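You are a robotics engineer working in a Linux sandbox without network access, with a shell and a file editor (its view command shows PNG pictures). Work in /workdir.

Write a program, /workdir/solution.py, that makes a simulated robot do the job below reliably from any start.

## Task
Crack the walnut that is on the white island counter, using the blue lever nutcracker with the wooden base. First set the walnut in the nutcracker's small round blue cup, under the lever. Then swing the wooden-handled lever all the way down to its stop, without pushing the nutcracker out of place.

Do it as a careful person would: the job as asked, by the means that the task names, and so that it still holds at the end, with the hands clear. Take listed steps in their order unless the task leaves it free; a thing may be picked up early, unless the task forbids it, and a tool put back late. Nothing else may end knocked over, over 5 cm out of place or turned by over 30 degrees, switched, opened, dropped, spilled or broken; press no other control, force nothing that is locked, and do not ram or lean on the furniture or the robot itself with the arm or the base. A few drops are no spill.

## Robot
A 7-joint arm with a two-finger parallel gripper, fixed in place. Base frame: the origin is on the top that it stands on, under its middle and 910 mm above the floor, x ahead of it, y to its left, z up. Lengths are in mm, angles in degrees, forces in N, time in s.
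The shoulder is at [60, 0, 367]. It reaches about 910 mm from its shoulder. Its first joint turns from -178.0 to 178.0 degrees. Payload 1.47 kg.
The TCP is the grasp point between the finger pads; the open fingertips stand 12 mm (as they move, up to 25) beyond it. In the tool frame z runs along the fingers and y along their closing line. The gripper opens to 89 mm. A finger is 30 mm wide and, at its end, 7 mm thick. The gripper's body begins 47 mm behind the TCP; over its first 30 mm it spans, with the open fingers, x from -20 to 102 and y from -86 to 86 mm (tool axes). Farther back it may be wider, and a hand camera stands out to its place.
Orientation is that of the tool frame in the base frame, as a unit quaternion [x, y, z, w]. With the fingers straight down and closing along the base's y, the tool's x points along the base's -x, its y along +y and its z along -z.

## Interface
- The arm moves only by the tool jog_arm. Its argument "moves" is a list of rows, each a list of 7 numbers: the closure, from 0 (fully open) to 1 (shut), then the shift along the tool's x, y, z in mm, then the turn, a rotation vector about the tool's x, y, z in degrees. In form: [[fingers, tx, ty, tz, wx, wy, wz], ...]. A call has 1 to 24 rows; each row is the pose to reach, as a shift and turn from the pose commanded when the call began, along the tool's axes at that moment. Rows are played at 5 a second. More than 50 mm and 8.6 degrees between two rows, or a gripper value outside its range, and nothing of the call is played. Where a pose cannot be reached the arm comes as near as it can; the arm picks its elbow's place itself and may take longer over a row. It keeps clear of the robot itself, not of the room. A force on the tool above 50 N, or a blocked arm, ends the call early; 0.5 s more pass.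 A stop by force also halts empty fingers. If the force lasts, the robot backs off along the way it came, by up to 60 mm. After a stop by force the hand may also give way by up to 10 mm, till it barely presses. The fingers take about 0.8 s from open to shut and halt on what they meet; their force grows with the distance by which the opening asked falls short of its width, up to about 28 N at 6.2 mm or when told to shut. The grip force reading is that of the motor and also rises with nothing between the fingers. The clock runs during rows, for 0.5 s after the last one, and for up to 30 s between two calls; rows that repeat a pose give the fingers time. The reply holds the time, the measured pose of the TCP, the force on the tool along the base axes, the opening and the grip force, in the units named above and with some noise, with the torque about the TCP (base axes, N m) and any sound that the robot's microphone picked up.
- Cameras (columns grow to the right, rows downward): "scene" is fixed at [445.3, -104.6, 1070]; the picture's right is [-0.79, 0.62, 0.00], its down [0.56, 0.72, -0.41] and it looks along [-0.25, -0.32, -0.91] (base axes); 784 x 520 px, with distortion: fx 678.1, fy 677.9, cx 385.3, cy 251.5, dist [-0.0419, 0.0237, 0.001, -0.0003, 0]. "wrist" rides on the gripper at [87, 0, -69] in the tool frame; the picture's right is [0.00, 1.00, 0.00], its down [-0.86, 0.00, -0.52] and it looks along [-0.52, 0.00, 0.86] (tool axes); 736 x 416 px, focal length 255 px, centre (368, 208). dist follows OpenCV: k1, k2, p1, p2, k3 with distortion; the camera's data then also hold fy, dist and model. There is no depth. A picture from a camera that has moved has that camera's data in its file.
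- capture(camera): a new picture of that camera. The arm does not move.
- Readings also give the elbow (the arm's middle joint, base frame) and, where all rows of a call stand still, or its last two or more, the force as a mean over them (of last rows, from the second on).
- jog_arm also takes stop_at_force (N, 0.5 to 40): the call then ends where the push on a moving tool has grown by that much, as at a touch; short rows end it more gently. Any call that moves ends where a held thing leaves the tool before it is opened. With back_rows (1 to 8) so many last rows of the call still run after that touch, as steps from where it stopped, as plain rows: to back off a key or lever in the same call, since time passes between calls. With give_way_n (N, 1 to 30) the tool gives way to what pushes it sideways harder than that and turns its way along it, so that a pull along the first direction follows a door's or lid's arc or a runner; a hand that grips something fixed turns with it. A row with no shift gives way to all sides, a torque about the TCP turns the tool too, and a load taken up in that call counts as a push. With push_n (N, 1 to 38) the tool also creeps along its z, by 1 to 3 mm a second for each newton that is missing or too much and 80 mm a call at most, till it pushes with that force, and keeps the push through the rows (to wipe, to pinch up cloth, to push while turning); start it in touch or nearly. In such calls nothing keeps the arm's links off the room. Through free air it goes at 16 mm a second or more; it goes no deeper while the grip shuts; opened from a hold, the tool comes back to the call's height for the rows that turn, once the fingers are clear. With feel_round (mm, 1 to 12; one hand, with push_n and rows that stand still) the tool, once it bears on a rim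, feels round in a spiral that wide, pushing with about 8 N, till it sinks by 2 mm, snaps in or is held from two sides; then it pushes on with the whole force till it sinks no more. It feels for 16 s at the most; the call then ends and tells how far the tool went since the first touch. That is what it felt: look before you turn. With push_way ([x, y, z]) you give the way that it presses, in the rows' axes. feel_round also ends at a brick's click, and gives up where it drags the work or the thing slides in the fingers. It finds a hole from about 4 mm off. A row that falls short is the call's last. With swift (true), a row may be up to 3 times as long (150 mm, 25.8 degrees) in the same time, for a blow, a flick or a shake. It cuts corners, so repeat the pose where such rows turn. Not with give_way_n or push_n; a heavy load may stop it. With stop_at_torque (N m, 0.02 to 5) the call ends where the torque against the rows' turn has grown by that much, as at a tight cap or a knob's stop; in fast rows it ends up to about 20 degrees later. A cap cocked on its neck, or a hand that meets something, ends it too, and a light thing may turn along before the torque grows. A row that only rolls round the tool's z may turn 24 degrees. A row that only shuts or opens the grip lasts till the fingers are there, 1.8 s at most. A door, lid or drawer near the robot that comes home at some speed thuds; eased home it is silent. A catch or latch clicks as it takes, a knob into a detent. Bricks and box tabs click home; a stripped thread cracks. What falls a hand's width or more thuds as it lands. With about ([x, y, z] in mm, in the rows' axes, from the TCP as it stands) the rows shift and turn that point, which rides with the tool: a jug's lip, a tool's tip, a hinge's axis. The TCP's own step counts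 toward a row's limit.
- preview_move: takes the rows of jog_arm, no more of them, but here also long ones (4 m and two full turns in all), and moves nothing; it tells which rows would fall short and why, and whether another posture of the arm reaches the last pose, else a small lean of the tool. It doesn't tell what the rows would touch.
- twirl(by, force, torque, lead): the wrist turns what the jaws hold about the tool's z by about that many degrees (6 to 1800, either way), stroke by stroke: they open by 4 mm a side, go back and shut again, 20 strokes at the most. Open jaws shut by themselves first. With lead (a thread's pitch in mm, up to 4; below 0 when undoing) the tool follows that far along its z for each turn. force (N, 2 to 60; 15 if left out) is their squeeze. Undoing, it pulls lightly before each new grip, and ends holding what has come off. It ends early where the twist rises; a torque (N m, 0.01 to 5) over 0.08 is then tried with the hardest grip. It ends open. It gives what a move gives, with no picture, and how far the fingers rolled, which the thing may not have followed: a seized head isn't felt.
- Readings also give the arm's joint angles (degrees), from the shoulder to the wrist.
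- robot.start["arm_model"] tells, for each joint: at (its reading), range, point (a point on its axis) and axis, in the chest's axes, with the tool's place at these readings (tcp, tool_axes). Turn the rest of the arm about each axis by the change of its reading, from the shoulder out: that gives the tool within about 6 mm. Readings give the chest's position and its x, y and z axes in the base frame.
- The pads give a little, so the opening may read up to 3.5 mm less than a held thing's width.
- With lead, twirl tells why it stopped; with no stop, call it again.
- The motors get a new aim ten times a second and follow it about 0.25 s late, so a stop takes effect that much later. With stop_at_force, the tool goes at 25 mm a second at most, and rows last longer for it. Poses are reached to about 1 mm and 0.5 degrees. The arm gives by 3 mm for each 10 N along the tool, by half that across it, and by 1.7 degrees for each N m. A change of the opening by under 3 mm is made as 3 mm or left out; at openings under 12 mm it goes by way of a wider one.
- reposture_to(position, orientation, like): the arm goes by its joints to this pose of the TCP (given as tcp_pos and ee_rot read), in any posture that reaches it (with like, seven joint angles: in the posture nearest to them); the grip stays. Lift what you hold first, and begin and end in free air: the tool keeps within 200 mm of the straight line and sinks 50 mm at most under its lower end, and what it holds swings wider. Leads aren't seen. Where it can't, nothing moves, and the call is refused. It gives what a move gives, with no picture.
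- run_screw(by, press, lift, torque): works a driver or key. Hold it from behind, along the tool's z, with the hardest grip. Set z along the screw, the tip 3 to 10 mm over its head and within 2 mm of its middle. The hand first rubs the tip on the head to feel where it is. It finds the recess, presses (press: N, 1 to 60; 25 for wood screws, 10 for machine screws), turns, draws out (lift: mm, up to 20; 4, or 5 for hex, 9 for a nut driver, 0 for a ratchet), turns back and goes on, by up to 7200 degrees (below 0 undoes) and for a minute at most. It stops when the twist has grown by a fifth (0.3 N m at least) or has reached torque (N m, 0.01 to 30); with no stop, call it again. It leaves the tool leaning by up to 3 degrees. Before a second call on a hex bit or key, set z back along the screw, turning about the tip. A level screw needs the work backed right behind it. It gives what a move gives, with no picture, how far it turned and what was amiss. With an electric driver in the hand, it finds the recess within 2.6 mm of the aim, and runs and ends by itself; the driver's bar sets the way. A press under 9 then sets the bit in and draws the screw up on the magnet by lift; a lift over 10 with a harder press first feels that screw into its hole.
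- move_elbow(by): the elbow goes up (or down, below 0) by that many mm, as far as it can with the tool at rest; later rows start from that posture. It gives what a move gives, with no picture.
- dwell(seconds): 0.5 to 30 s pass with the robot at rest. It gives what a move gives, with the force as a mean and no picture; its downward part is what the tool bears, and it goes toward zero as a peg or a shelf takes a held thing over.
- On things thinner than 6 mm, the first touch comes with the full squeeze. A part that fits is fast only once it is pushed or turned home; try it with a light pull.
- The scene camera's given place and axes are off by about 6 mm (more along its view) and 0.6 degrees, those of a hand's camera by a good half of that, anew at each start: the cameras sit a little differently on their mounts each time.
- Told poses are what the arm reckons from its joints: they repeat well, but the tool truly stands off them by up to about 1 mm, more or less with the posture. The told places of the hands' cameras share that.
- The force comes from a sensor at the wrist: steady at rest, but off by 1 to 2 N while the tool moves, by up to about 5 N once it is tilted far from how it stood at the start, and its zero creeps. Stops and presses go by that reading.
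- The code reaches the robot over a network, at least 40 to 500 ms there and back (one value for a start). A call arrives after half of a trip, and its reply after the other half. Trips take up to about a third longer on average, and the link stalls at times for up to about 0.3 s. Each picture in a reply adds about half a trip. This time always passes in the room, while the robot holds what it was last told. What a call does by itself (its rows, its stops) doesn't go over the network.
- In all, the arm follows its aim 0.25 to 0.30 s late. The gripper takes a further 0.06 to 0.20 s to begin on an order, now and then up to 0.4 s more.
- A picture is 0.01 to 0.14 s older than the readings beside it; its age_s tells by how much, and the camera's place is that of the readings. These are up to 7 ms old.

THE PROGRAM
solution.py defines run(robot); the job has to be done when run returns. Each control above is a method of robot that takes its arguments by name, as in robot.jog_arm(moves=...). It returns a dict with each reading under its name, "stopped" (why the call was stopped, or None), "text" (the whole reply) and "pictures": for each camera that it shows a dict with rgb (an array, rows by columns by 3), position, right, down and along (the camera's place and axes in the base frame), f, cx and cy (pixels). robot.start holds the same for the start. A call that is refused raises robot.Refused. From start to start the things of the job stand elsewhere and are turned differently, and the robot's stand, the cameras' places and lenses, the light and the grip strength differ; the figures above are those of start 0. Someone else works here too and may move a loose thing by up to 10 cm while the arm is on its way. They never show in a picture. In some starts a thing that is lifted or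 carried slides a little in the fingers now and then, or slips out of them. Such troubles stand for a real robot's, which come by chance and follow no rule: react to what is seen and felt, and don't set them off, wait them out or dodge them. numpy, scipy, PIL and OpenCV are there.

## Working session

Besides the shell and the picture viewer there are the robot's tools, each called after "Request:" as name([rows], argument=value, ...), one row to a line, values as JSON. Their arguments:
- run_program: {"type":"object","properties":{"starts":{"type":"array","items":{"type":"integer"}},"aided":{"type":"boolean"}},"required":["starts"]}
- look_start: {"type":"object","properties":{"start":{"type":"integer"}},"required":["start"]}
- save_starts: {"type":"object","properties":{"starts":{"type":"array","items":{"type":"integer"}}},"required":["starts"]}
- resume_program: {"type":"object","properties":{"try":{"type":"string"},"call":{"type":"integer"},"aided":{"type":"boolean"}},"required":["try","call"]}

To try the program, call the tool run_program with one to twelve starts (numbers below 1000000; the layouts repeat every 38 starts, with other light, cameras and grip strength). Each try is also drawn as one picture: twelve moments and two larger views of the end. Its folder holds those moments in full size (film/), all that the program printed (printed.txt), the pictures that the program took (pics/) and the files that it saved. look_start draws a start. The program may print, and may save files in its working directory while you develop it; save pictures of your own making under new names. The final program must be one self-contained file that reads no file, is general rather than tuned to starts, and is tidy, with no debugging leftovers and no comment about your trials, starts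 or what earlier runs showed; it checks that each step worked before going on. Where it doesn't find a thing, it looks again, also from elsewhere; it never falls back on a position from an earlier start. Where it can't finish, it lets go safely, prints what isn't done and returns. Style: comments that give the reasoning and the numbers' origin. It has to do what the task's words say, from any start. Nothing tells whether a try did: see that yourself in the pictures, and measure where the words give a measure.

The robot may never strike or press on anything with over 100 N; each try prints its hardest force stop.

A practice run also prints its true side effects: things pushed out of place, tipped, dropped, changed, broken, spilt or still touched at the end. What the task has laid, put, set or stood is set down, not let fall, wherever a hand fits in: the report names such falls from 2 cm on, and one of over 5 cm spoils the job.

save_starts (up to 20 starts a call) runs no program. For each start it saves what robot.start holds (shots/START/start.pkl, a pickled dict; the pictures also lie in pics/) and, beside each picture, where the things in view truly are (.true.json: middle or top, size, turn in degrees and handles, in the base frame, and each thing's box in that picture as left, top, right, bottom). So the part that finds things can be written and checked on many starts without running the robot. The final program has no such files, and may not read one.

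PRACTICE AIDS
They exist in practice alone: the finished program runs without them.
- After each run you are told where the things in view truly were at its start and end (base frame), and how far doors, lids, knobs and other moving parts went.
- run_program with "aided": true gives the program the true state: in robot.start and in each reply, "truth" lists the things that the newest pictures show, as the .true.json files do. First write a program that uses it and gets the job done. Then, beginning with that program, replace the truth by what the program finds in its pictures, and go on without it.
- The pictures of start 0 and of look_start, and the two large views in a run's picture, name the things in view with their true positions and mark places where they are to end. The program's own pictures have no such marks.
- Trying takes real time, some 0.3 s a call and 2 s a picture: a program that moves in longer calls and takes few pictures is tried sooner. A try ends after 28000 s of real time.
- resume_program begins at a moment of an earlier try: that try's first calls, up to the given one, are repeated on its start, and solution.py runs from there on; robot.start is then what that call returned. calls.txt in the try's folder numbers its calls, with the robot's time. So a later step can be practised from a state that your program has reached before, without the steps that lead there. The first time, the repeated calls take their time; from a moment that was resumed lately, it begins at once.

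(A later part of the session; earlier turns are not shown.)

```bash
cd /workdir && ls runs | tail -5 && cat runs/022_start39/dbg.txt && cat runs/022_start39/printed.txt && wc -l src/*.py solution.py
```

```text
021_start12
021_start16
021_start21
021_start4
022_start39
   at [  37.6 -399.8  419.7] [ 0.2 -0.4 -0.3] [-93.   0.   0.] [-83, -15, -9, 117, -3, 78, 2] E -1 [-0.2, 0.1, -0.1] 88.8  
   repost [  37.8       -399.1        419.8        -93.2421035    0.
    0.       ] [-90.5, -15.4, -2.3, 117.6, -0.8, 77.9, 0.8]
   at [  37.2 -398.8  460.3] [-0.6  0.6  0.3] [-93.  15.   0.] [-90, -28, -3, 126, -2, 66, 1] E -1 [0.2, 0.4, -0.3] 88.8  
## look 0 survey 4.8
spot 1.0 [1. 1. 1. 1. 1.]
   at [ -57.  -383.2  400.1] [-0.8 -0.5  0.1] [-107.   15.    0.] [-96, -27, -10, 135, -5, 57, 4] E -1 [0.4, -0.2, -0.3] 88.8  
## look 1 survey 6.5
   at [ 150.4 -389.   400.2] [-0.3  0.6  0.2] [-77.  15.   0.] [-81, -27, 4, 135, 2, 57, -2] E -1 [0.3, 0.5, -0.5] 88.8  
## look 2 survey 8.5
   at [ 333.1 -291.2  400.4] [-0.2  0.8  0.4] [-47.  15.   0.] [-65, -28, 15, 135, 9, 58, -8] E -3 [0.4, 0.5, -0.4] 88.8  
## look 3 survey 10.5
   at [ 441.6 -114.6  400.3] [-1.1  1.6  0.3] [-17.  15.   0.] [-47, -31, 25, 135, 17, 59, -14] E -9 [0.5, 0.4, 0.0] 88.8  
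## look 4 survey 12.5
   at [446.7  92.  399.9] [-2.9  1.3 -0.1] [13. 15.  0.] [-31, -35, 35, 135, 26, 62, -21] E -21 [0.2, 0.4, -0.2] 88.8  
## look 5 survey 14.7
   at [335.9  35.7 399.5] [-1.9  1.1 -0.5] [-153.   10.    0.] [-52, -48, 42, 131, 22, 95, 131] E -55 [0.0, -0.3, -0.6] 88.8  
## look 6 survey 19.7
   at [ 303.9 -135.4  400.2] [-1.2 -0.1  0.2] [-189.   10.    0.] [-72, -39, 33, 132, 14, 91, 142] E -24 [-0.4, -0.5, -0.1] 88.8  
## look 7 survey 21.7
   at [ 177.7 -253.6  400.6] [-1.1 -0.1  0.6] [-225.   10.    0.] [-90, -34, 21, 132, 7, 89, 151] E -8 [-0.3, -0.3, 0.3] 88.8  
## look 8 survey 23.7
   at [   5.3 -275.1  400.5] [-1.8 -0.1  0.5] [-261.   10.    0.] [-107, -31, 7, 132, 0, 88, 159] E -1 [-0.4, -0.1, 0.0] 88.8  
## look 9 survey 25.7
   at [ -16.  -393.3  420.8] [-0.4 -0.5  0.8] [-101.    0.    0.] [-74, -17, -23, 117, -7, 78, 6] E -3 [-0.2, 0.0, -0.2] 88.8  
   repost [ -15.4        -392.6         419.5        -100.89458941    0.
    0.        ] [-98.5, -15.5, -2.1, 117.8, -0.5, 77.6, 0.2]
spot 0.8 [0.96 0.84 1.   1.   1.  ]
fit [ 4.4399e+02 -4.0347e+02  1.3484e+02  2.1000e-01 -1.0100e+00 -7.1000e-01
 -1.2000e-01 -6.0000e-02  1.7000e-01] 1032 0.84
nut [(1.0, [210.0, -309.0, 15.0]), (0.25, [483.0, -389.0, 39.0]), (0.27, [427.0, -442.0, 39.0]), (0.19, [443.0, -361.0, 39.0]), (0.35, [502.0, 225.0, 15.0]), (0.12, [401.0, -423.0, 39.0])]
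   grip 52.0 52.1 [-0.2, 0.1, -0.2]
grasps [(20.0, 23.0, 80, 55), (19.9, 23.0, 75, 55), (19.9, 23.0, 85, 55), (19.8, 23.0, 70, 55), (19.8, 23.0, 90, 55), (19.6, 23.0, 65, 55)]
   at [ -51.9 -569.6  399.8] [-2.5 -0.  -0.2] [-101.    0.    0.] [-97, 21, -5, 77, 2, 82, 0] E -1 [-0.2, 0.0, -0.2] 52.1  
  route 100 [[-49.0, -570.0, 400.0, -101.0, 0.0, 0.0], [30.0, -579.0, 400.0, -13.0, 0.0, 0.0], [37.0, -459.0, 220.0, 17.0, 55.0, 0.0], [123.0, -334.0, 87.0, 16.0, 55.0, 0.0]]
  route 100 [[167.0, -321.0, 60.0, 16.0, 55.0, 0.0], [322.0, -332.0, 74.0, -31.0, 68.0, 15.0]]
   preview every row is in reach
   at [  64.4 -417.9  175.6] [-1.  -0.4 -0.1] [17. 55.  0.] [-125, 30, 15, 114, 36, 77, -146] E -1 [0.6, 0.9, 0.2] 52.1  
   at [ 123.5 -334.1   87.1] [ 0.3 -0.5  0.1] [16. 55.  0.] [-124, 32, 18, 133, 43, 58, -158] E -3 [0.6, 1.3, -0.1] 52.1  
## look 10 walnut_near 47.5
nut [(1.0, [210.0, -309.0, 15.0])]
   at [ 174.7 -320.    49.8] [ 0.4 -1.1  0.2] [16. 55.  0.] [-120, 38, 22, 136, 50, 49, -161] E -7 [0.2, 0.8, 0.1] 52.1  
## look 11 walnut_near 50.9
nut []
nut [(0.83, [226.0, -261.0, 15.0]), (0.32, [304.0, -256.0, 39.0])]
   at [ 122.6 -335.1   87.5] [-0.7 -1.1  0.5] [16. 55.  0.] [-123, 32, 18, 133, 43, 58, -158] E -3 [0.7, 0.8, -0.3] 52.1  
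## look 12 walnut_near 52.6
nut []
nut [(1.0, [226.0, -262.0, 15.0]), (0.32, [302.0, -257.0, 39.0])]
   grip 52.0 52.1 [0.4, 1.0, -0.3]
grasps [(19.4, 20.7, 55, 55), (19.2, 22.8, 50, 55), (18.8, 21.4, 55, 60), (18.6, 23.5, 50, 60), (18.4, 19.5, 60, 60), (18.3, 18.8, 60, 55)]
  route 100 [[123.0, -334.0, 87.0, 16.0, 55.0, 0.0], [135.0, -258.0, 87.0, -3.0, 55.0, 0.0]]
  route 100 [[123.0, -334.0, 87.0, 16.0, 55.0, 0.0], [126.0, -282.0, 65.0, 3.0, 55.0, 0.0], [135.0, -258.0, 87.0, -3.0, 55.0, 0.0]]
  route 100 [[123.0, -334.0, 87.0, 16.0, 55.0, 0.0], [137.0, -331.0, 65.0, 3.0, 55.0, 0.0], [135.0, -258.0, 87.0, -3.0, 55.0, 0.0]]
  route 100 [[123.0, -334.0, 87.0, 16.0, 55.0, 0.0], [137.0, -331.0, 65.0, 3.0, 55.0, 0.0], [126.0, -282.0, 65.0, 3.0, 55.0, 0.0], [135.0, -258.0, 87.0, -3.0, 55.0, 0.0]]
  route 100 [[123.0, -334.0, 87.0, 16.0, 55.0, 0.0], [126.0, -282.0, 130.0, 3.0, 55.0, 0.0], [135.0, -258.0, 87.0, -3.0, 55.0, 0.0]]
  route 100 [[123.0, -334.0, 87.0, 16.0, 55.0, 0.0], [137.0, -331.0, 130.0, 3.0, 55.0, 0.0], [135.0, -258.0, 87.0, -3.0, 55.0, 0.0]]
  route 100 [[123.0, -334.0, 87.0, 16.0, 55.0, 0.0], [115.0, -234.0, 65.0, 3.0, 55.0, 0.0], [135.0, -258.0, 87.0, -3.0, 55.0, 0.0]]
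  route 100 [[123.0, -334.0, 87.0, 16.0, 55.0, 0.0], [126.0, -282.0, 65.0, 3.0, 55.0, 0.0], [115.0, -234.0, 65.0, 3.0, 55.0, 0.0], [135.0, -258.0, 87.0, -3.0, 55.0, 0.0]]
  route 100 [[123.0, -334.0, 87.0, 16.0, 55.0, 0.0], [137.0, -331.0, 130.0, 3.0, 55.0, 0.0], [126.0, -282.0, 130.0, 3.0, 55.0, 0.0], [135.0, -258.0, 87.0, -3.0, 55.0, 0.0]]
  route 100 [[123.0, -334.0, 87.0, 16.0, 55.0, 0.0], [137.0, -331.0, 65.0, 3.0, 55.0, 0.0], [126.0, -282.0, 130.0, 3.0, 55.0, 0.0], [135.0, -258.0, 87.0, -3.0, 55.0, 0.0]]
  route 100 [[123.0, -334.0, 87.0, 16.0, 55.0, 0.0], [137.0, -331.0, 130.0, 3.0, 55.0, 0.0], [126.0, -282.0, 65.0, 3.0, 55.0, 0.0], [135.0, -258.0, 87.0, -3.0, 55.0, 0.0]]
  route 100 [[123.0, -334.0, 87.0, 16.0, 55.0, 0.0], [137.0, -331.0, 65.0, 3.0, 55.0, 0.0], [115.0, -234.0, 65.0, 3.0, 55.0, 0.0], [135.0, -258.0, 87.0, -3.0, 55.0, 0.0]]
  route 100 [[123.0, -334.0, 87.0, 16.0, 55.0, 0.0], [126.0, -282.0, 130.0, 3.0, 55.0, 0.0], [126.0, -282.0, 65.0, 3.0, 55.0, 0.0], [135.0, -258.0, 87.0, -3.0, 55.0, 0.0]]
  route 100 [[123.0, -334.0, 87.0, 16.0, 55.0, 0.0], [126.0, -282.0, 65.0, 3.0, 55.0, 0.0], [126.0, -282.0, 130.0, 3.0, 55.0, 0.0], [135.0, -258.0, 87.0, -3.0, 55.0, 0.0]]
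  route 100 [[123.0, -334.0, 87.0, 16.0, 55.0, 0.0], [137.0, -331.0, 65.0, 3.0, 55.0, 0.0], [137.0, -331.0, 130.0, 3.0, 55.0, 0.0], [135.0, -258.0, 87.0, -3.0, 55.0, 0.0]]
  route 100 [[123.0, -334.0, 87.0, 16.0, 55.0, 0.0], [197.0, -256.0, 65.0, 18.0, 55.0, 0.0], [135.0, -258.0, 87.0, -3.0, 55.0, 0.0]]
  route 100 [[123.0, -334.0, 87.0, 16.0, 55.0, 0.0], [126.0, -282.0, 65.0, 3.0, 55.0, 0.0], [137.0, -331.0, 65.0, 3.0, 55.0, 0.0], [135.0, -258.0, 87.0, -3.0, 55.0, 0.0]]
  route 100 [[123.0, -334.0, 87.0, 16.0, 55.0, 0.0], [137.0, -331.0, 130.0, 3.0, 55.0, 0.0], [137.0, -331.0, 65.0, 3.0, 55.0, 0.0], [135.0, -258.0, 87.0, -3.0, 55.0, 0.0]]
  route 100 [[123.0, -334.0, 87.0, 16.0, 55.0, 0.0], [115.0, -234.0, 65.0, 3.0, 55.0, 0.0], [126.0, -282.0, 65.0, 3.0, 55.0, 0.0], [135.0, -258.0, 87.0, -3.0, 55.0, 0.0]]
  route 100 [[123.0, -334.0, 87.0, 16.0, 55.0, 0.0], [126.0, -282.0, 130.0, 3.0, 55.0, 0.0], [115.0, -234.0, 65.0, 3.0, 55.0, 0.0], [135.0, -258.0, 87.0, -3.0, 55.0, 0.0]]
  route 100 [[123.0, -334.0, 87.0, 16.0, 55.0, 0.0], [136.0, -250.0, 87.0, -8.0, 55.0, 0.0]]
  route 100 [[123.0, -334.0, 87.0, 16.0, 55.0, 0.0], [127.0, -282.0, 65.0, 3.0, 55.0, 0.0], [136.0, -250.0, 87.0, -8.0, 55.0, 0.0]]
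  route 100 [[123.0, -334.0, 87.0, 16.0, 55.0, 0.0], [139.0, -331.0, 65.0, 3.0, 55.0, 0.0], [136.0, -250.0, 87.0, -8.0, 55.0, 0.0]]
  route 100 [[123.0, -334.0, 87.0, 16.0, 55.0, 0.0], [139.0, -331.0, 65.0, 3.0, 55.0, 0.0], [127.0, -282.0, 65.0, 3.0, 55.0, 0.0], [136.0, -250.0, 87.0, -8.0, 55.0, 0.0]]
  route 100 [[123.0, -334.0, 87.0, 16.0, 55.0, 0.0], [127.0, -282.0, 130.0, 3.0, 55.0, 0.0], [136.0, -250.0, 87.0, -8.0, 55.0, 0.0]]
  route 100 [[123.0, -334.0, 87.0, 16.0, 55.0, 0.0], [116.0, -233.0, 65.0, 3.0, 55.0, 0.0], [136.0, -250.0, 87.0, -8.0, 55.0, 0.0]]
  route 100 [[123.0, -334.0, 87.0, 16.0, 55.0, 0.0], [139.0, -331.0, 130.0, 3.0, 55.0, 0.0], [136.0, -250.0, 87.0, -8.0, 55.0, 0.0]]
  route 100 [[123.0, -334.0, 87.0, 16.0, 55.0, 0.0], [127.0, -282.0, 65.0, 3.0, 55.0, 0.0], [116.0, -233.0, 65.0, 3.0, 55.0, 0.0], [136.0, -250.0, 87.0, -8.0, 55.0, 0.0]]
  route 100 [[123.0, -334.0, 87.0, 16.0, 55.0, 0.0], [139.0, -331.0, 130.0, 3.0, 55.0, 0.0], [127.0, -282.0, 130.0, 3.0, 55.0, 0.0], [136.0, -250.0, 87.0, -8.0, 55.0, 0.0]]
  route 100 [[123.0, -334.0, 87.0, 16.0, 55.0, 0.0], [139.0, -331.0, 65.0, 3.0, 55.0, 0.0], [116.0, -233.0, 65.0, 3.0, 55.0, 0.0], [136.0, -250.0, 87.0, -8.0, 55.0, 0.0]]
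  route 100 [[123.0, -334.0, 87.0, 16.0, 55.0, 0.0], [139.0, -331.0, 65.0, 3.0, 55.0, 0.0], [127.0, -282.0, 130.0, 3.0, 55.0, 0.0], [136.0, -250.0, 87.0, -8.0, 55.0, 0.0]]
  route 100 [[123.0, -334.0, 87.0, 16.0, 55.0, 0.0], [139.0, -331.0, 130.0, 3.0, 55.0, 0.0], [127.0, -282.0, 65.0, 3.0, 55.0, 0.0], [136.0, -250.0, 87.0, -8.0, 55.0, 0.0]]
  route 100 [[123.0, -334.0, 87.0, 16.0, 55.0, 0.0], [127.0, -282.0, 130.0, 3.0, 55.0, 0.0], [127.0, -282.0, 65.0, 3.0, 55.0, 0.0], [136.0, -250.0, 87.0, -8.0, 55.0, 0.0]]
  route 100 [[123.0, -334.0, 87.0, 16.0, 55.0, 0.0], [127.0, -282.0, 65.0, 3.0, 55.0, 0.0], [127.0, -282.0, 130.0, 3.0, 55.0, 0.0], [136.0, -250.0, 87.0, -8.0, 55.0, 0.0]]
  route 100 [[123.0, -334.0, 87.0, 16.0, 55.0, 0.0], [198.0, -255.0, 65.0, 18.0, 55.0, 0.0], [136.0, -250.0, 87.0, -8.0, 55.0, 0.0]]
  route 100 [[123.0, -334.0, 87.0, 16.0, 55.0, 0.0], [127.0, -282.0, 130.0, 3.0, 55.0, 0.0], [116.0, -233.0, 65.0, 3.0, 55.0, 0.0], [136.0, -250.0, 87.0, -8.0, 55.0, 0.0]]
  route 100 [[123.0, -334.0, 87.0, 16.0, 55.0, 0.0], [139.0, -331.0, 65.0, 3.0, 55.0, 0.0], [139.0, -331.0, 130.0, 3.0, 55.0, 0.0], [136.0, -250.0, 87.0, -8.0, 55.0, 0.0]]
  route 100 [[123.0, -334.0, 87.0, 16.0, 55.0, 0.0], [52.0, -290.0, 65.0, -12.0, 55.0, 0.0], [136.0, -250.0, 87.0, -8.0, 55.0, 0.0]]
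  route 100 [[123.0, -334.0, 87.0, 16.0, 55.0, 0.0], [127.0, -282.0, 65.0, 3.0, 55.0, 0.0], [139.0, -331.0, 65.0, 3.0, 55.0, 0.0], [136.0, -250.0, 87.0, -8.0, 55.0, 0.0]]
  route 100 [[123.0, -334.0, 87.0, 16.0, 55.0, 0.0], [116.0, -233.0, 65.0, 3.0, 55.0, 0.0], [127.0, -282.0, 65.0, 3.0, 55.0, 0.0], [136.0, -250.0, 87.0, -8.0, 55.0, 0.0]]
  route 100 [[123.0, -334.0, 87.0, 16.0, 55.0, 0.0], [129.0, -257.0, 79.0, -3.0, 60.0, 0.0]]
  route 100 [[123.0, -334.0, 87.0, 16.0, 55.0, 0.0], [123.0, -283.0, 65.0, 3.0, 55.0, 0.0], [129.0, -257.0, 79.0, -3.0, 60.0, 0.0]]
  route 100 [[123.0, -334.0, 87.0, 16.0, 55.0, 0.0], [134.0, -332.0, 65.0, 3.0, 55.0, 0.0], [129.0, -257.0, 79.0, -3.0, 60.0, 0.0]]
  route 100 [[123.0, -334.0, 87.0, 16.0, 55.0, 0.0], [134.0, -332.0, 65.0, 3.0, 55.0, 0.0], [123.0, -283.0, 65.0, 3.0, 55.0, 0.0], [129.0, -257.0, 79.0, -3.0, 60.0, 0.0]]
  route 100 [[123.0, -334.0, 87.0, 16.0, 55.0, 0.0], [123.0, -283.0, 130.0, 3.0, 55.0, 0.0], [129.0, -257.0, 79.0, -3.0, 60.0, 0.0]]
  route 100 [[123.0, -334.0, 87.0, 16.0, 55.0, 0.0], [112.0, -234.0, 65.0, 3.0, 55.0, 0.0], [129.0, -257.0, 79.0, -3.0, 60.0, 0.0]]
  route 100 [[123.0, -334.0, 87.0, 16.0, 55.0, 0.0], [134.0, -332.0, 130.0, 3.0, 55.0, 0.0], [129.0, -257.0, 79.0, -3.0, 60.0, 0.0]]
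  route 100 [[123.0, -334.0, 87.0, 16.0, 55.0, 0.0], [123.0, -283.0, 65.0, 3.0, 55.0, 0.0], [112.0, -234.0, 65.0, 3.0, 55.0, 0.0], [129.0, -257.0, 79.0, -3.0, 60.0, 0.0]]
  route 100 [[123.0, -334.0, 87.0, 16.0, 55.0, 0.0], [134.0, -332.0, 130.0, 3.0, 55.0, 0.0], [123.0, -283.0, 130.0, 3.0, 55.0, 0.0], [129.0, -257.0, 79.0, -3.0, 60.0, 0.0]]
  route 100 [[123.0, -334.0, 87.0, 16.0, 55.0, 0.0], [134.0, -332.0, 130.0, 3.0, 55.0, 0.0], [123.0, -283.0, 65.0, 3.0, 55.0, 0.0], [129.0, -257.0, 79.0, -3.0, 60.0, 0.0]]
  route 100 [[123.0, -334.0, 87.0, 16.0, 55.0, 0.0], [134.0, -332.0, 65.0, 3.0, 55.0, 0.0], [112.0, -234.0, 65.0, 3.0, 55.0, 0.0], [129.0, -257.0, 79.0, -3.0, 60.0, 0.0]]
  route 100 [[123.0, -334.0, 87.0, 16.0, 55.0, 0.0], [123.0, -283.0, 130.0, 3.0, 55.0, 0.0], [123.0, -283.0, 65.0, 3.0, 55.0, 0.0], [129.0, -257.0, 79.0, -3.0, 60.0, 0.0]]
  route 100 [[123.0, -334.0, 87.0, 16.0, 55.0, 0.0], [134.0, -332.0, 65.0, 3.0, 55.0, 0.0], [123.0, -283.0, 130.0, 3.0, 55.0, 0.0], [129.0, -257.0, 79.0, -3.0, 60.0, 0.0]]
  route 100 [[123.0, -334.0, 87.0, 16.0, 55.0, 0.0], [194.0, -257.0, 65.0, 18.0, 55.0, 0.0], [129.0, -257.0, 79.0, -3.0, 60.0, 0.0]]
  route 100 [[123.0, -334.0, 87.0, 16.0, 55.0, 0.0], [123.0, -283.0, 65.0, 3.0, 55.0, 0.0], [123.0, -283.0, 130.0, 3.0, 55.0, 0.0], [129.0, -257.0, 79.0, -3.0, 60.0, 0.0]]
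  route 100 [[123.0, -334.0, 87.0, 16.0, 55.0, 0.0], [134.0, -332.0, 65.0, 3.0, 55.0, 0.0], [134.0, -332.0, 130.0, 3.0, 55.0, 0.0], [129.0, -257.0, 79.0, -3.0, 60.0, 0.0]]
  route 100 [[123.0, -334.0, 87.0, 16.0, 55.0, 0.0], [123.0, -283.0, 130.0, 3.0, 55.0, 0.0], [112.0, -234.0, 65.0, 3.0, 55.0, 0.0], [129.0, -257.0, 79.0, -3.0, 60.0, 0.0]]
  route 100 [[123.0, -334.0, 87.0, 16.0, 55.0, 0.0], [123.0, -283.0, 65.0, 3.0, 55.0, 0.0], [134.0, -332.0, 65.0, 3.0, 55.0, 0.0], [129.0, -257.0, 79.0, -3.0, 60.0, 0.0]]
  route 100 [[123.0, -334.0, 87.0, 16.0, 55.0, 0.0], [112.0, -234.0, 65.0, 3.0, 55.0, 0.0], [123.0, -283.0, 65.0, 3.0, 55.0, 0.0], [129.0, -257.0, 79.0, -3.0, 60.0, 0.0]]
  route 100 [[123.0, -334.0, 87.0, 16.0, 55.0, 0.0], [134.0, -332.0, 130.0, 3.0, 55.0, 0.0], [134.0, -332.0, 65.0, 3.0, 55.0, 0.0], [129.0, -257.0, 79.0, -3.0, 60.0, 0.0]]
  route 100 [[123.0, -334.0, 87.0, 16.0, 55.0, 0.0], [130.0, -249.0, 79.0, -8.0, 60.0, 0.0]]
  route 100 [[123.0, -334.0, 87.0, 16.0, 55.0, 0.0], [125.0, -283.0, 65.0, 3.0, 55.0, 0.0], [130.0, -249.0, 79.0, -8.0, 60.0, 0.0]]
  route 100 [[123.0, -334.0, 87.0, 16.0, 55.0, 0.0], [136.0, -331.0, 65.0, 3.0, 55.0, 0.0], [130.0, -249.0, 79.0, -8.0, 60.0, 0.0]]
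  route 100 [[123.0, -334.0, 87.0, 16.0, 55.0, 0.0], [136.0, -331.0, 65.0, 3.0, 55.0, 0.0], [125.0, -283.0, 65.0, 3.0, 55.0, 0.0], [130.0, -249.0, 79.0, -8.0, 60.0, 0.0]]
  route 100 [[123.0, -334.0, 87.0, 16.0, 55.0, 0.0], [125.0, -283.0, 130.0, 3.0, 55.0, 0.0], [130.0, -249.0, 79.0, -8.0, 60.0, 0.0]]
  route 100 [[123.0, -334.0, 87.0, 16.0, 55.0, 0.0], [113.0, -234.0, 65.0, 3.0, 55.0, 0.0], [130.0, -249.0, 79.0, -8.0, 60.0, 0.0]]
  route 100 [[123.0, -334.0, 87.0, 16.0, 55.0, 0.0], [125.0, -283.0, 65.0, 3.0, 55.0, 0.0], [113.0, -234.0, 65.0, 3.0, 55.0, 0.0], [130.0, -249.0, 79.0, -8.0, 60.0, 0.0]]
  route 100 [[123.0, -334.0, 87.0, 16.0, 55.0, 0.0], [136.0, -331.0, 130.0, 3.0, 55.0, 0.0], [130.0, -249.0, 79.0, -8.0, 60.0, 0.0]]
  route 100 [[123.0, -334.0, 87.0, 16.0, 55.0, 0.0], [136.0, -331.0, 65.0, 3.0, 55.0, 0.0], [113.0, -234.0, 65.0, 3.0, 55.0, 0.0], [130.0, -249.0, 79.0, -8.0, 60.0, 0.0]]
  route 100 [[123.0, -334.0, 87.0, 16.0, 55.0, 0.0], [136.0, -331.0, 130.0, 3.0, 55.0, 0.0], [125.0, -283.0, 130.0, 3.0, 55.0, 0.0], [130.0, -249.0, 79.0, -8.0, 60.0, 0.0]]
  route 100 [[123.0, -334.0, 87.0, 16.0, 55.0, 0.0], [136.0, -331.0, 130.0, 3.0, 55.0, 0.0], [125.0, -283.0, 65.0, 3.0, 55.0, 0.0], [130.0, -249.0, 79.0, -8.0, 60.0, 0.0]]
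  route 100 [[123.0, -334.0, 87.0, 16.0, 55.0, 0.0], [125.0, -283.0, 130.0, 3.0, 55.0, 0.0], [125.0, -283.0, 65.0, 3.0, 55.0, 0.0], [130.0, -249.0, 79.0, -8.0, 60.0, 0.0]]
  route 100 [[123.0, -334.0, 87.0, 16.0, 55.0, 0.0], [136.0, -331.0, 65.0, 3.0, 55.0, 0.0], [125.0, -283.0, 130.0, 3.0, 55.0, 0.0], [130.0, -249.0, 79.0, -8.0, 60.0, 0.0]]
  route 100 [[123.0, -334.0, 87.0, 16.0, 55.0, 0.0], [125.0, -283.0, 130.0, 3.0, 55.0, 0.0], [113.0, -234.0, 65.0, 3.0, 55.0, 0.0], [130.0, -249.0, 79.0, -8.0, 60.0, 0.0]]
  route 100 [[123.0, -334.0, 87.0, 16.0, 55.0, 0.0], [196.0, -256.0, 65.0, 18.0, 55.0, 0.0], [130.0, -249.0, 79.0, -8.0, 60.0, 0.0]]
  route 100 [[123.0, -334.0, 87.0, 16.0, 55.0, 0.0], [125.0, -283.0, 65.0, 3.0, 55.0, 0.0], [125.0, -283.0, 130.0, 3.0, 55.0, 0.0], [130.0, -249.0, 79.0, -8.0, 60.0, 0.0]]
  route 100 [[123.0, -334.0, 87.0, 16.0, 55.0, 0.0], [136.0, -331.0, 65.0, 3.0, 55.0, 0.0], [136.0, -331.0, 130.0, 3.0, 55.0, 0.0], [130.0, -249.0, 79.0, -8.0, 60.0, 0.0]]
  route 100 [[123.0, -334.0, 87.0, 16.0, 55.0, 0.0], [125.0, -283.0, 65.0, 3.0, 55.0, 0.0], [136.0, -331.0, 65.0, 3.0, 55.0, 0.0], [130.0, -249.0, 79.0, -8.0, 60.0, 0.0]]
  route 100 [[123.0, -334.0, 87.0, 16.0, 55.0, 0.0], [113.0, -234.0, 65.0, 3.0, 55.0, 0.0], [125.0, -283.0, 65.0, 3.0, 55.0, 0.0], [130.0, -249.0, 79.0, -8.0, 60.0, 0.0]]
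  route 100 [[123.0, -334.0, 87.0, 16.0, 55.0, 0.0], [136.0, -331.0, 130.0, 3.0, 55.0, 0.0], [113.0, -234.0, 65.0, 3.0, 55.0, 0.0], [130.0, -249.0, 79.0, -8.0, 60.0, 0.0]]
  route 100 [[123.0, -334.0, 87.0, 16.0, 55.0, 0.0], [129.0, -266.0, 79.0, 2.0, 60.0, 0.0]]
  route 100 [[177.0, -264.0, 56.0, 2.0, 60.0, 0.0], [322.0, -332.0, 74.0, -31.0, 68.0, 15.0]]
  route 100 [[177.0, -264.0, 56.0, 2.0, 60.0, 0.0], [242.0, -287.0, 65.0, 22.0, 55.0, 0.0], [322.0, -332.0, 74.0, -31.0, 68.0, 15.0]]
  route 100 [[177.0, -264.0, 56.0, 2.0, 60.0, 0.0], [216.0, -245.0, 65.0, 22.0, 55.0, 0.0], [322.0, -332.0, 74.0, -31.0, 68.0, 15.0]]
  route 100 [[177.0, -264.0, 56.0, 2.0, 60.0, 0.0], [147.0, -277.0, 65.0, 7.0, 55.0, 0.0], [322.0, -332.0, 74.0, -31.0, 68.0, 15.0]]
  route 100 [[177.0, -264.0, 56.0, 2.0, 60.0, 0.0], [162.0, -324.0, 65.0, 7.0, 55.0, 0.0], [322.0, -332.0, 74.0, -31.0, 68.0, 15.0]]
  route 100 [[177.0, -264.0, 56.0, 2.0, 60.0, 0.0], [132.0, -229.0, 65.0, 7.0, 55.0, 0.0], [322.0, -332.0, 74.0, -31.0, 68.0, 15.0]]
  route 100 [[177.0, -264.0, 56.0, 2.0, 60.0, 0.0], [189.0, -203.0, 65.0, 22.0, 55.0, 0.0], [322.0, -332.0, 74.0, -31.0, 68.0, 15.0]]
  route 100 [[177.0, -264.0, 56.0, 2.0, 60.0, 0.0], [310.0, -230.0, 65.0, 37.0, 55.0, 0.0], [322.0, -332.0, 74.0, -31.0, 68.0, 15.0]]
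  route 100 [[177.0, -264.0, 56.0, 2.0, 60.0, 0.0], [274.0, -196.0, 65.0, 37.0, 55.0, 0.0], [322.0, -332.0, 74.0, -31.0, 68.0, 15.0]]
  route 100 [[177.0, -264.0, 56.0, 2.0, 60.0, 0.0], [72.0, -290.0, 65.0, -8.0, 55.0, 0.0], [322.0, -332.0, 74.0, -31.0, 68.0, 15.0]]
  route 100 [[177.0, -264.0, 56.0, 2.0, 60.0, 0.0], [237.0, -162.0, 65.0, 37.0, 55.0, 0.0], [322.0, -332.0, 74.0, -31.0, 68.0, 15.0]]
  route 100 [[177.0, -264.0, 56.0, 2.0, 60.0, 0.0], [74.0, -340.0, 65.0, -8.0, 55.0, 0.0], [322.0, -332.0, 74.0, -31.0, 68.0, 15.0]]
  route 100 [[177.0, -264.0, 56.0, 2.0, 60.0, 0.0], [70.0, -240.0, 65.0, -8.0, 55.0, 0.0], [322.0, -332.0, 74.0, -31.0, 68.0, 15.0]]
  route 100 [[177.0, -264.0, 56.0, 2.0, 60.0, 0.0], [317.0, -134.0, 65.0, 52.0, 55.0, 0.0], [322.0, -332.0, 74.0, -31.0, 68.0, 15.0]]
  route 100 [[177.0, -264.0, 56.0, 2.0, 60.0, 0.0], [361.0, -157.0, 65.0, 52.0, 55.0, 0.0], [322.0, -332.0, 74.0, -31.0, 68.0, 15.0]]
  route 100 [[177.0, -264.0, 56.0, 2.0, 60.0, 0.0], [273.0, -111.0, 65.0, 52.0, 55.0, 0.0], [322.0, -332.0, 74.0, -31.0, 68.0, 15.0]]
  route 100 [[177.0, -264.0, 56.0, 2.0, 60.0, 0.0], [216.0, -245.0, 65.0, 22.0, 55.0, 0.0], [242.0, -287.0, 65.0, 22.0, 55.0, 0.0], [322.0, -332.0, 74.0, -31.0, 68.0, 15.0]]
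  route 100 [[177.0, -264.0, 56.0, 2.0, 60.0, 0.0], [242.0, -287.0, 130.0, 22.0, 55.0, 0.0], [322.0, -332.0, 74.0, -31.0, 68.0, 15.0]]
   preview every row is in reach
   at [ 129.2 -266.8   79.1] [ 0.1 -1.   0.3] [ 2. 60.  0.] [-132, 28, 19, 149, 58, 54, -171] E -3 [0.3, 1.3, -0.2] 52.1  
## look 13 walnut_near 59.4
nut [(1.0, [225.0, -261.0, 15.0])]
   at [ 185.9 -263.3   46.5] [ 0.9 -1.6  0.5] [ 2. 60.  0.] [-135, 39, 31, 149, 66, 41, -175] E -16 [0.7, 1.3, -0.2] 52.1  
## look 14 walnut_near 62.9
nut [(1.0, [226.0, -261.0, 15.0])]
   at [ 215.6 -262.7   28.6] [ 0.7 -2.7  0.3] [ 2. 60.  0.] [-142, 51, 41, 148, 64, 28, -175] E -45 [0.6, 1.1, -0.3] 52.1  
   grip 15.0 33.3 [0.5, 1.0, 0.0]
   at [ 177.5 -264.2   56.2] [ 0.7 -1.1 -0.1] [ 2. 60.  0.] [-146, 40, 38, 151, 57, 37, -169] E -26 [0.5, 1.3, -0.3] 33.3  
  route 100 [[177.0, -263.0, 56.0, 2.0, 60.0, 0.0], [322.0, -332.0, 74.0, -31.0, 68.0, 15.0]]
  route 100 [[177.0, -263.0, 56.0, 2.0, 60.0, 0.0], [243.0, -287.0, 65.0, 22.0, 55.0, 0.0], [322.0, -332.0, 74.0, -31.0, 68.0, 15.0]]
   preview every row is in reach
   at [ 320.9 -335.4   73.9] [-0.8 -3.8 -0.2] [-31.  68.  15.] [-88, 34, 15, 151, 142, 66, -176] E -5 [1.1, 1.1, -0.9] 33.3  
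## look 15 place 72.1
fit [ 4.4592e+02 -4.0473e+02  1.3576e+02  2.1000e-01 -1.0100e+00 -7.1000e-01
 -1.2000e-01 -6.0000e-02  1.7000e-01] 59 0.85
   at [ 396.  -381.4   73.5] [ 0.1 -3.7 -0.6] [-30.  68.  15.] [-77, 38, 16, 138, 149, 58, -171] E -7 [1.3, 1.3, -0.8] 33.3  
   at [ 433.5 -401.1   73.7] [-1.2 -4.5 -1. ] [-30.  68.  15.] [-70, 40, 14, 131, 152, 54, -168] E -5 [0.9, 1.3, -1.2] 33.3  
## look 16 centre_over 76.4
centre [  2.6   3.4 -62. ] 0.375
   at [ 433.5 -401.1   73.7] [-1.7 -4.2 -1. ] [-30.  68.  15.] [-70, 40, 14, 131, 152, 54, -168] E -5 [1.1, 1.3, -1.0] 33.3  
   at [ 435.3 -400.6   61.9] [ 0.1 -3.7  5.8] [-30.  68.  15.] [-70, 42, 13, 130, 152, 56, -169] E 0 [2.9, 2.9, 0.1] 33.3 stopped in row 9: the force on the tool changed by as much as was aske 
   at [ 434.2 -400.8   63.5] [-1.1 -0.2  0.1] [-30.  68.  15.] [-70, 42, 13, 130, 151, 56, -169] E -5 [1.8, 3.0, -1.8] 33.3  
   grip 42.3 42.3 [3.5, 2.9, -1.2]
   at [ 393.4 -378.    90.2] [-1.9 -0.7  0.1] [-30.  68.  15.] [-72, 34, 12, 140, 148, 59, -167] E -3 [1.5, 1.2, -1.1] 42.3  
   at [ 320.8 -331.6   73.9] [-0.9  0.  -0.2] [-31.  68.  15.] [-78, 33, 7, 152, 142, 70, -172] E -2 [1.5, 1.4, -1.2] 42.3  
## look 17 walnut_near 86.5
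nut [(1.0, [448.0, -408.0, 47.0])]
   grip 0 0.0 [1.5, 1.1, -0.7]
  route 100 [[322.0, -332.0, 74.0, -31.0, 68.0, 15.0], [262.0, -413.0, 220.0, 46.0, 55.0, 0.0], [441.0, -437.0, 400.0, 31.0, 0.0, 0.0], [408.0, -367.0, 316.0, -45.0, -30.0, -90.0]]
   preview every row is in reach
   at [ 437.4 -434.5  397.5] [-2.5 -0.2  0.8] [28. -1. -4.] [-46, 20, -3, 80, 0, 80, -80] E 2 [-0.3, 0.3, 0.0] 0.0  
   at [ 405.8 -367.4  317.3] [-2.2 -0.1  0.8] [-45. -30. -90.] [-46, 35, 0, 69, 0, 106, -91] E 2 [-0.4, -0.4, 0.8] 0.0  
## look 18 crack 102.0
filled 0.8125
   at [ 314.9 -275.9  150.8] [-1.5 -0.8 -0. ] [-45.  -5. -90.] [-46, 4, -1, 144, 0, 36, -91] E 0 [-0.7, -0.3, 1.8] 0.0  
   at [ 313.3 -273.8  139. ] [-1.1 -0.7  0.3] [-45.  -3. -90.] [-46, 5, -1, 146, 0, 31, -92] E 0 [-0.6, 0.5, 1.7] 0.0  
   at [ 311.4 -271.9  126.6] [-1.5 -0.3  0.1] [-45.  -1. -90.] [-46, 6, -1, 149, 1, 26, -92] E 0 [-0.8, -0.5, 1.7] 0.0  
   at [ 311.3 -271.5  116.3] [-0.7 -0.8  2.1] [-45.   0. -90.] [-46, 8, -1, 150, 0, 22, -92] E 0 [0.3, 1.0, 5.1] 0.0  
   at [ 311.2 -271.3  111.7] [-0.8 -0.6  9.8] [-45.   0. -90.] [-46, 9, -1, 150, 0, 21, -92] E 4 [-5.7, 6.6, 25.5] 0.0  
   at [ 311.3 -271.5  110. ] [-0.8 -0.7 13.2] [-45.   0. -90.] [-46, 9, -1, 150, 0, 21, -92] E 4 [-10.0, 10.8, 36.8] 0.0  
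stroke -5.2272727272727275 -2.025901093771958 36.8
   at [ 405.2 -367.5  316.3] [-2.8 -0.2 -0.2] [-45. -30. -90.] [-47, 35, 1, 70, -1, 105, -91] E 2 [-0.5, -0.3, 0.5] 0.0  
   at [ 314.3 -275.6  151.5] [-2.1 -0.5  0.7] [-45.  -5. -90.] [-48, 4, 0, 144, 0, 36, -92] E 0 [0.1, -0.5, 1.9] 0.0  
   at [ 313.1 -273.2  138.7] [-1.3 -0.1 -0. ] [-45.  -3. -90.] [-48, 5, 0, 146, 0, 31, -92] E 0 [-0.4, -0.7, 1.9] 0.0  
   at [ 311.4 -271.9  126.7] [-1.5 -0.3  0.2] [-45.  -1. -90.] [-47, 6, 0, 149, 0, 26, -92] E 0 [0.6, -0.4, 1.7] 0.0  
   at [ 310.5 -271.   114.4] [-1.5 -0.3  0.2] [-45.   0. -90.] [-48, 8, 0, 150, 0, 22, -92] E 0 [0.2, -0.7, 1.9] 0.0  
   at [ 310.8 -270.9  102. ] [-1.2 -0.2  0.1] [-45.   0. -90.] [-48, 11, 0, 150, 0, 20, -92] E 0 [-0.1, 0.7, 1.9] 0.0  thud
   at [ 310.6 -271.2   98.6] [-1.6 -0.2  7. ] [-45.   0. -90.] [-48, 11, 0, 150, 0, 19, -92] E 3 [-5.1, 5.8, 19.1] 0.0  
stroke -6.5 -4.810583753336449 19.1
   at [ 405.8 -367.4  315.9] [-2.2 -0.1 -0.6] [-45. -30. -90.] [-46, 34, 0, 70, 0, 105, -91] E 3 [-0.3, -0.1, 0.6] 0.0  
## look 19 crack 138.3
fit [ 4.4508e+02 -4.0349e+02  1.3476e+02  2.1000e-01 -1.0100e+00 -7.1000e-01
 -1.2000e-01 -6.0000e-02  1.7000e-01] 120 0.83
filled 0.8125
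  route 100 [[408.0, -367.0, 316.0, -45.0, -30.0, -90.0], [459.0, -421.0, 400.0, 33.0, 0.0, 0.0]]
   preview every row is in reach
   at [ 454.1 -419.3  397.4] [-2.8 -0.4  0.7] [30. -1. -4.] [-44, 20, -3, 80, 0, 81, -80] E 2 [0.0, 0.1, 0.1] 0.0  
   at [ 456.3 -420.8  400. ] [-2.6  0.2  0. ] [33.  0.  0.] [-45, 20, -3, 79, 1, 81, -80] E 2 [0.0, 0.3, -0.1] 0.0  
   at [ 332.3 -290.   419.1] [-2.8  0.4 -0.9] [-47.   0.   0.] [-46, -16, -1, 119, 0, 77, 1] E -1 [-0.2, 0.3, 0.3] 0.0  
   repost [ 335.2        -290.5         420.5         -46.54350673    0.
    0.        ] [-45.3, -15.4, -1.0, 117.5, -0.5, 77.9, 0.2]
The walnut is cracked: the lever has been down to its stop.
   267 src/a_geom.py
   138 src/b_arm.py
    65 src/c2_clutter.py
   257 src/c_vision.py
    93 src/d_plan.py
    14 src/dbg.py
   291 src/e_job.py
   154 src/e_job_aided.py
  1125 solution.py
  2404 total
```

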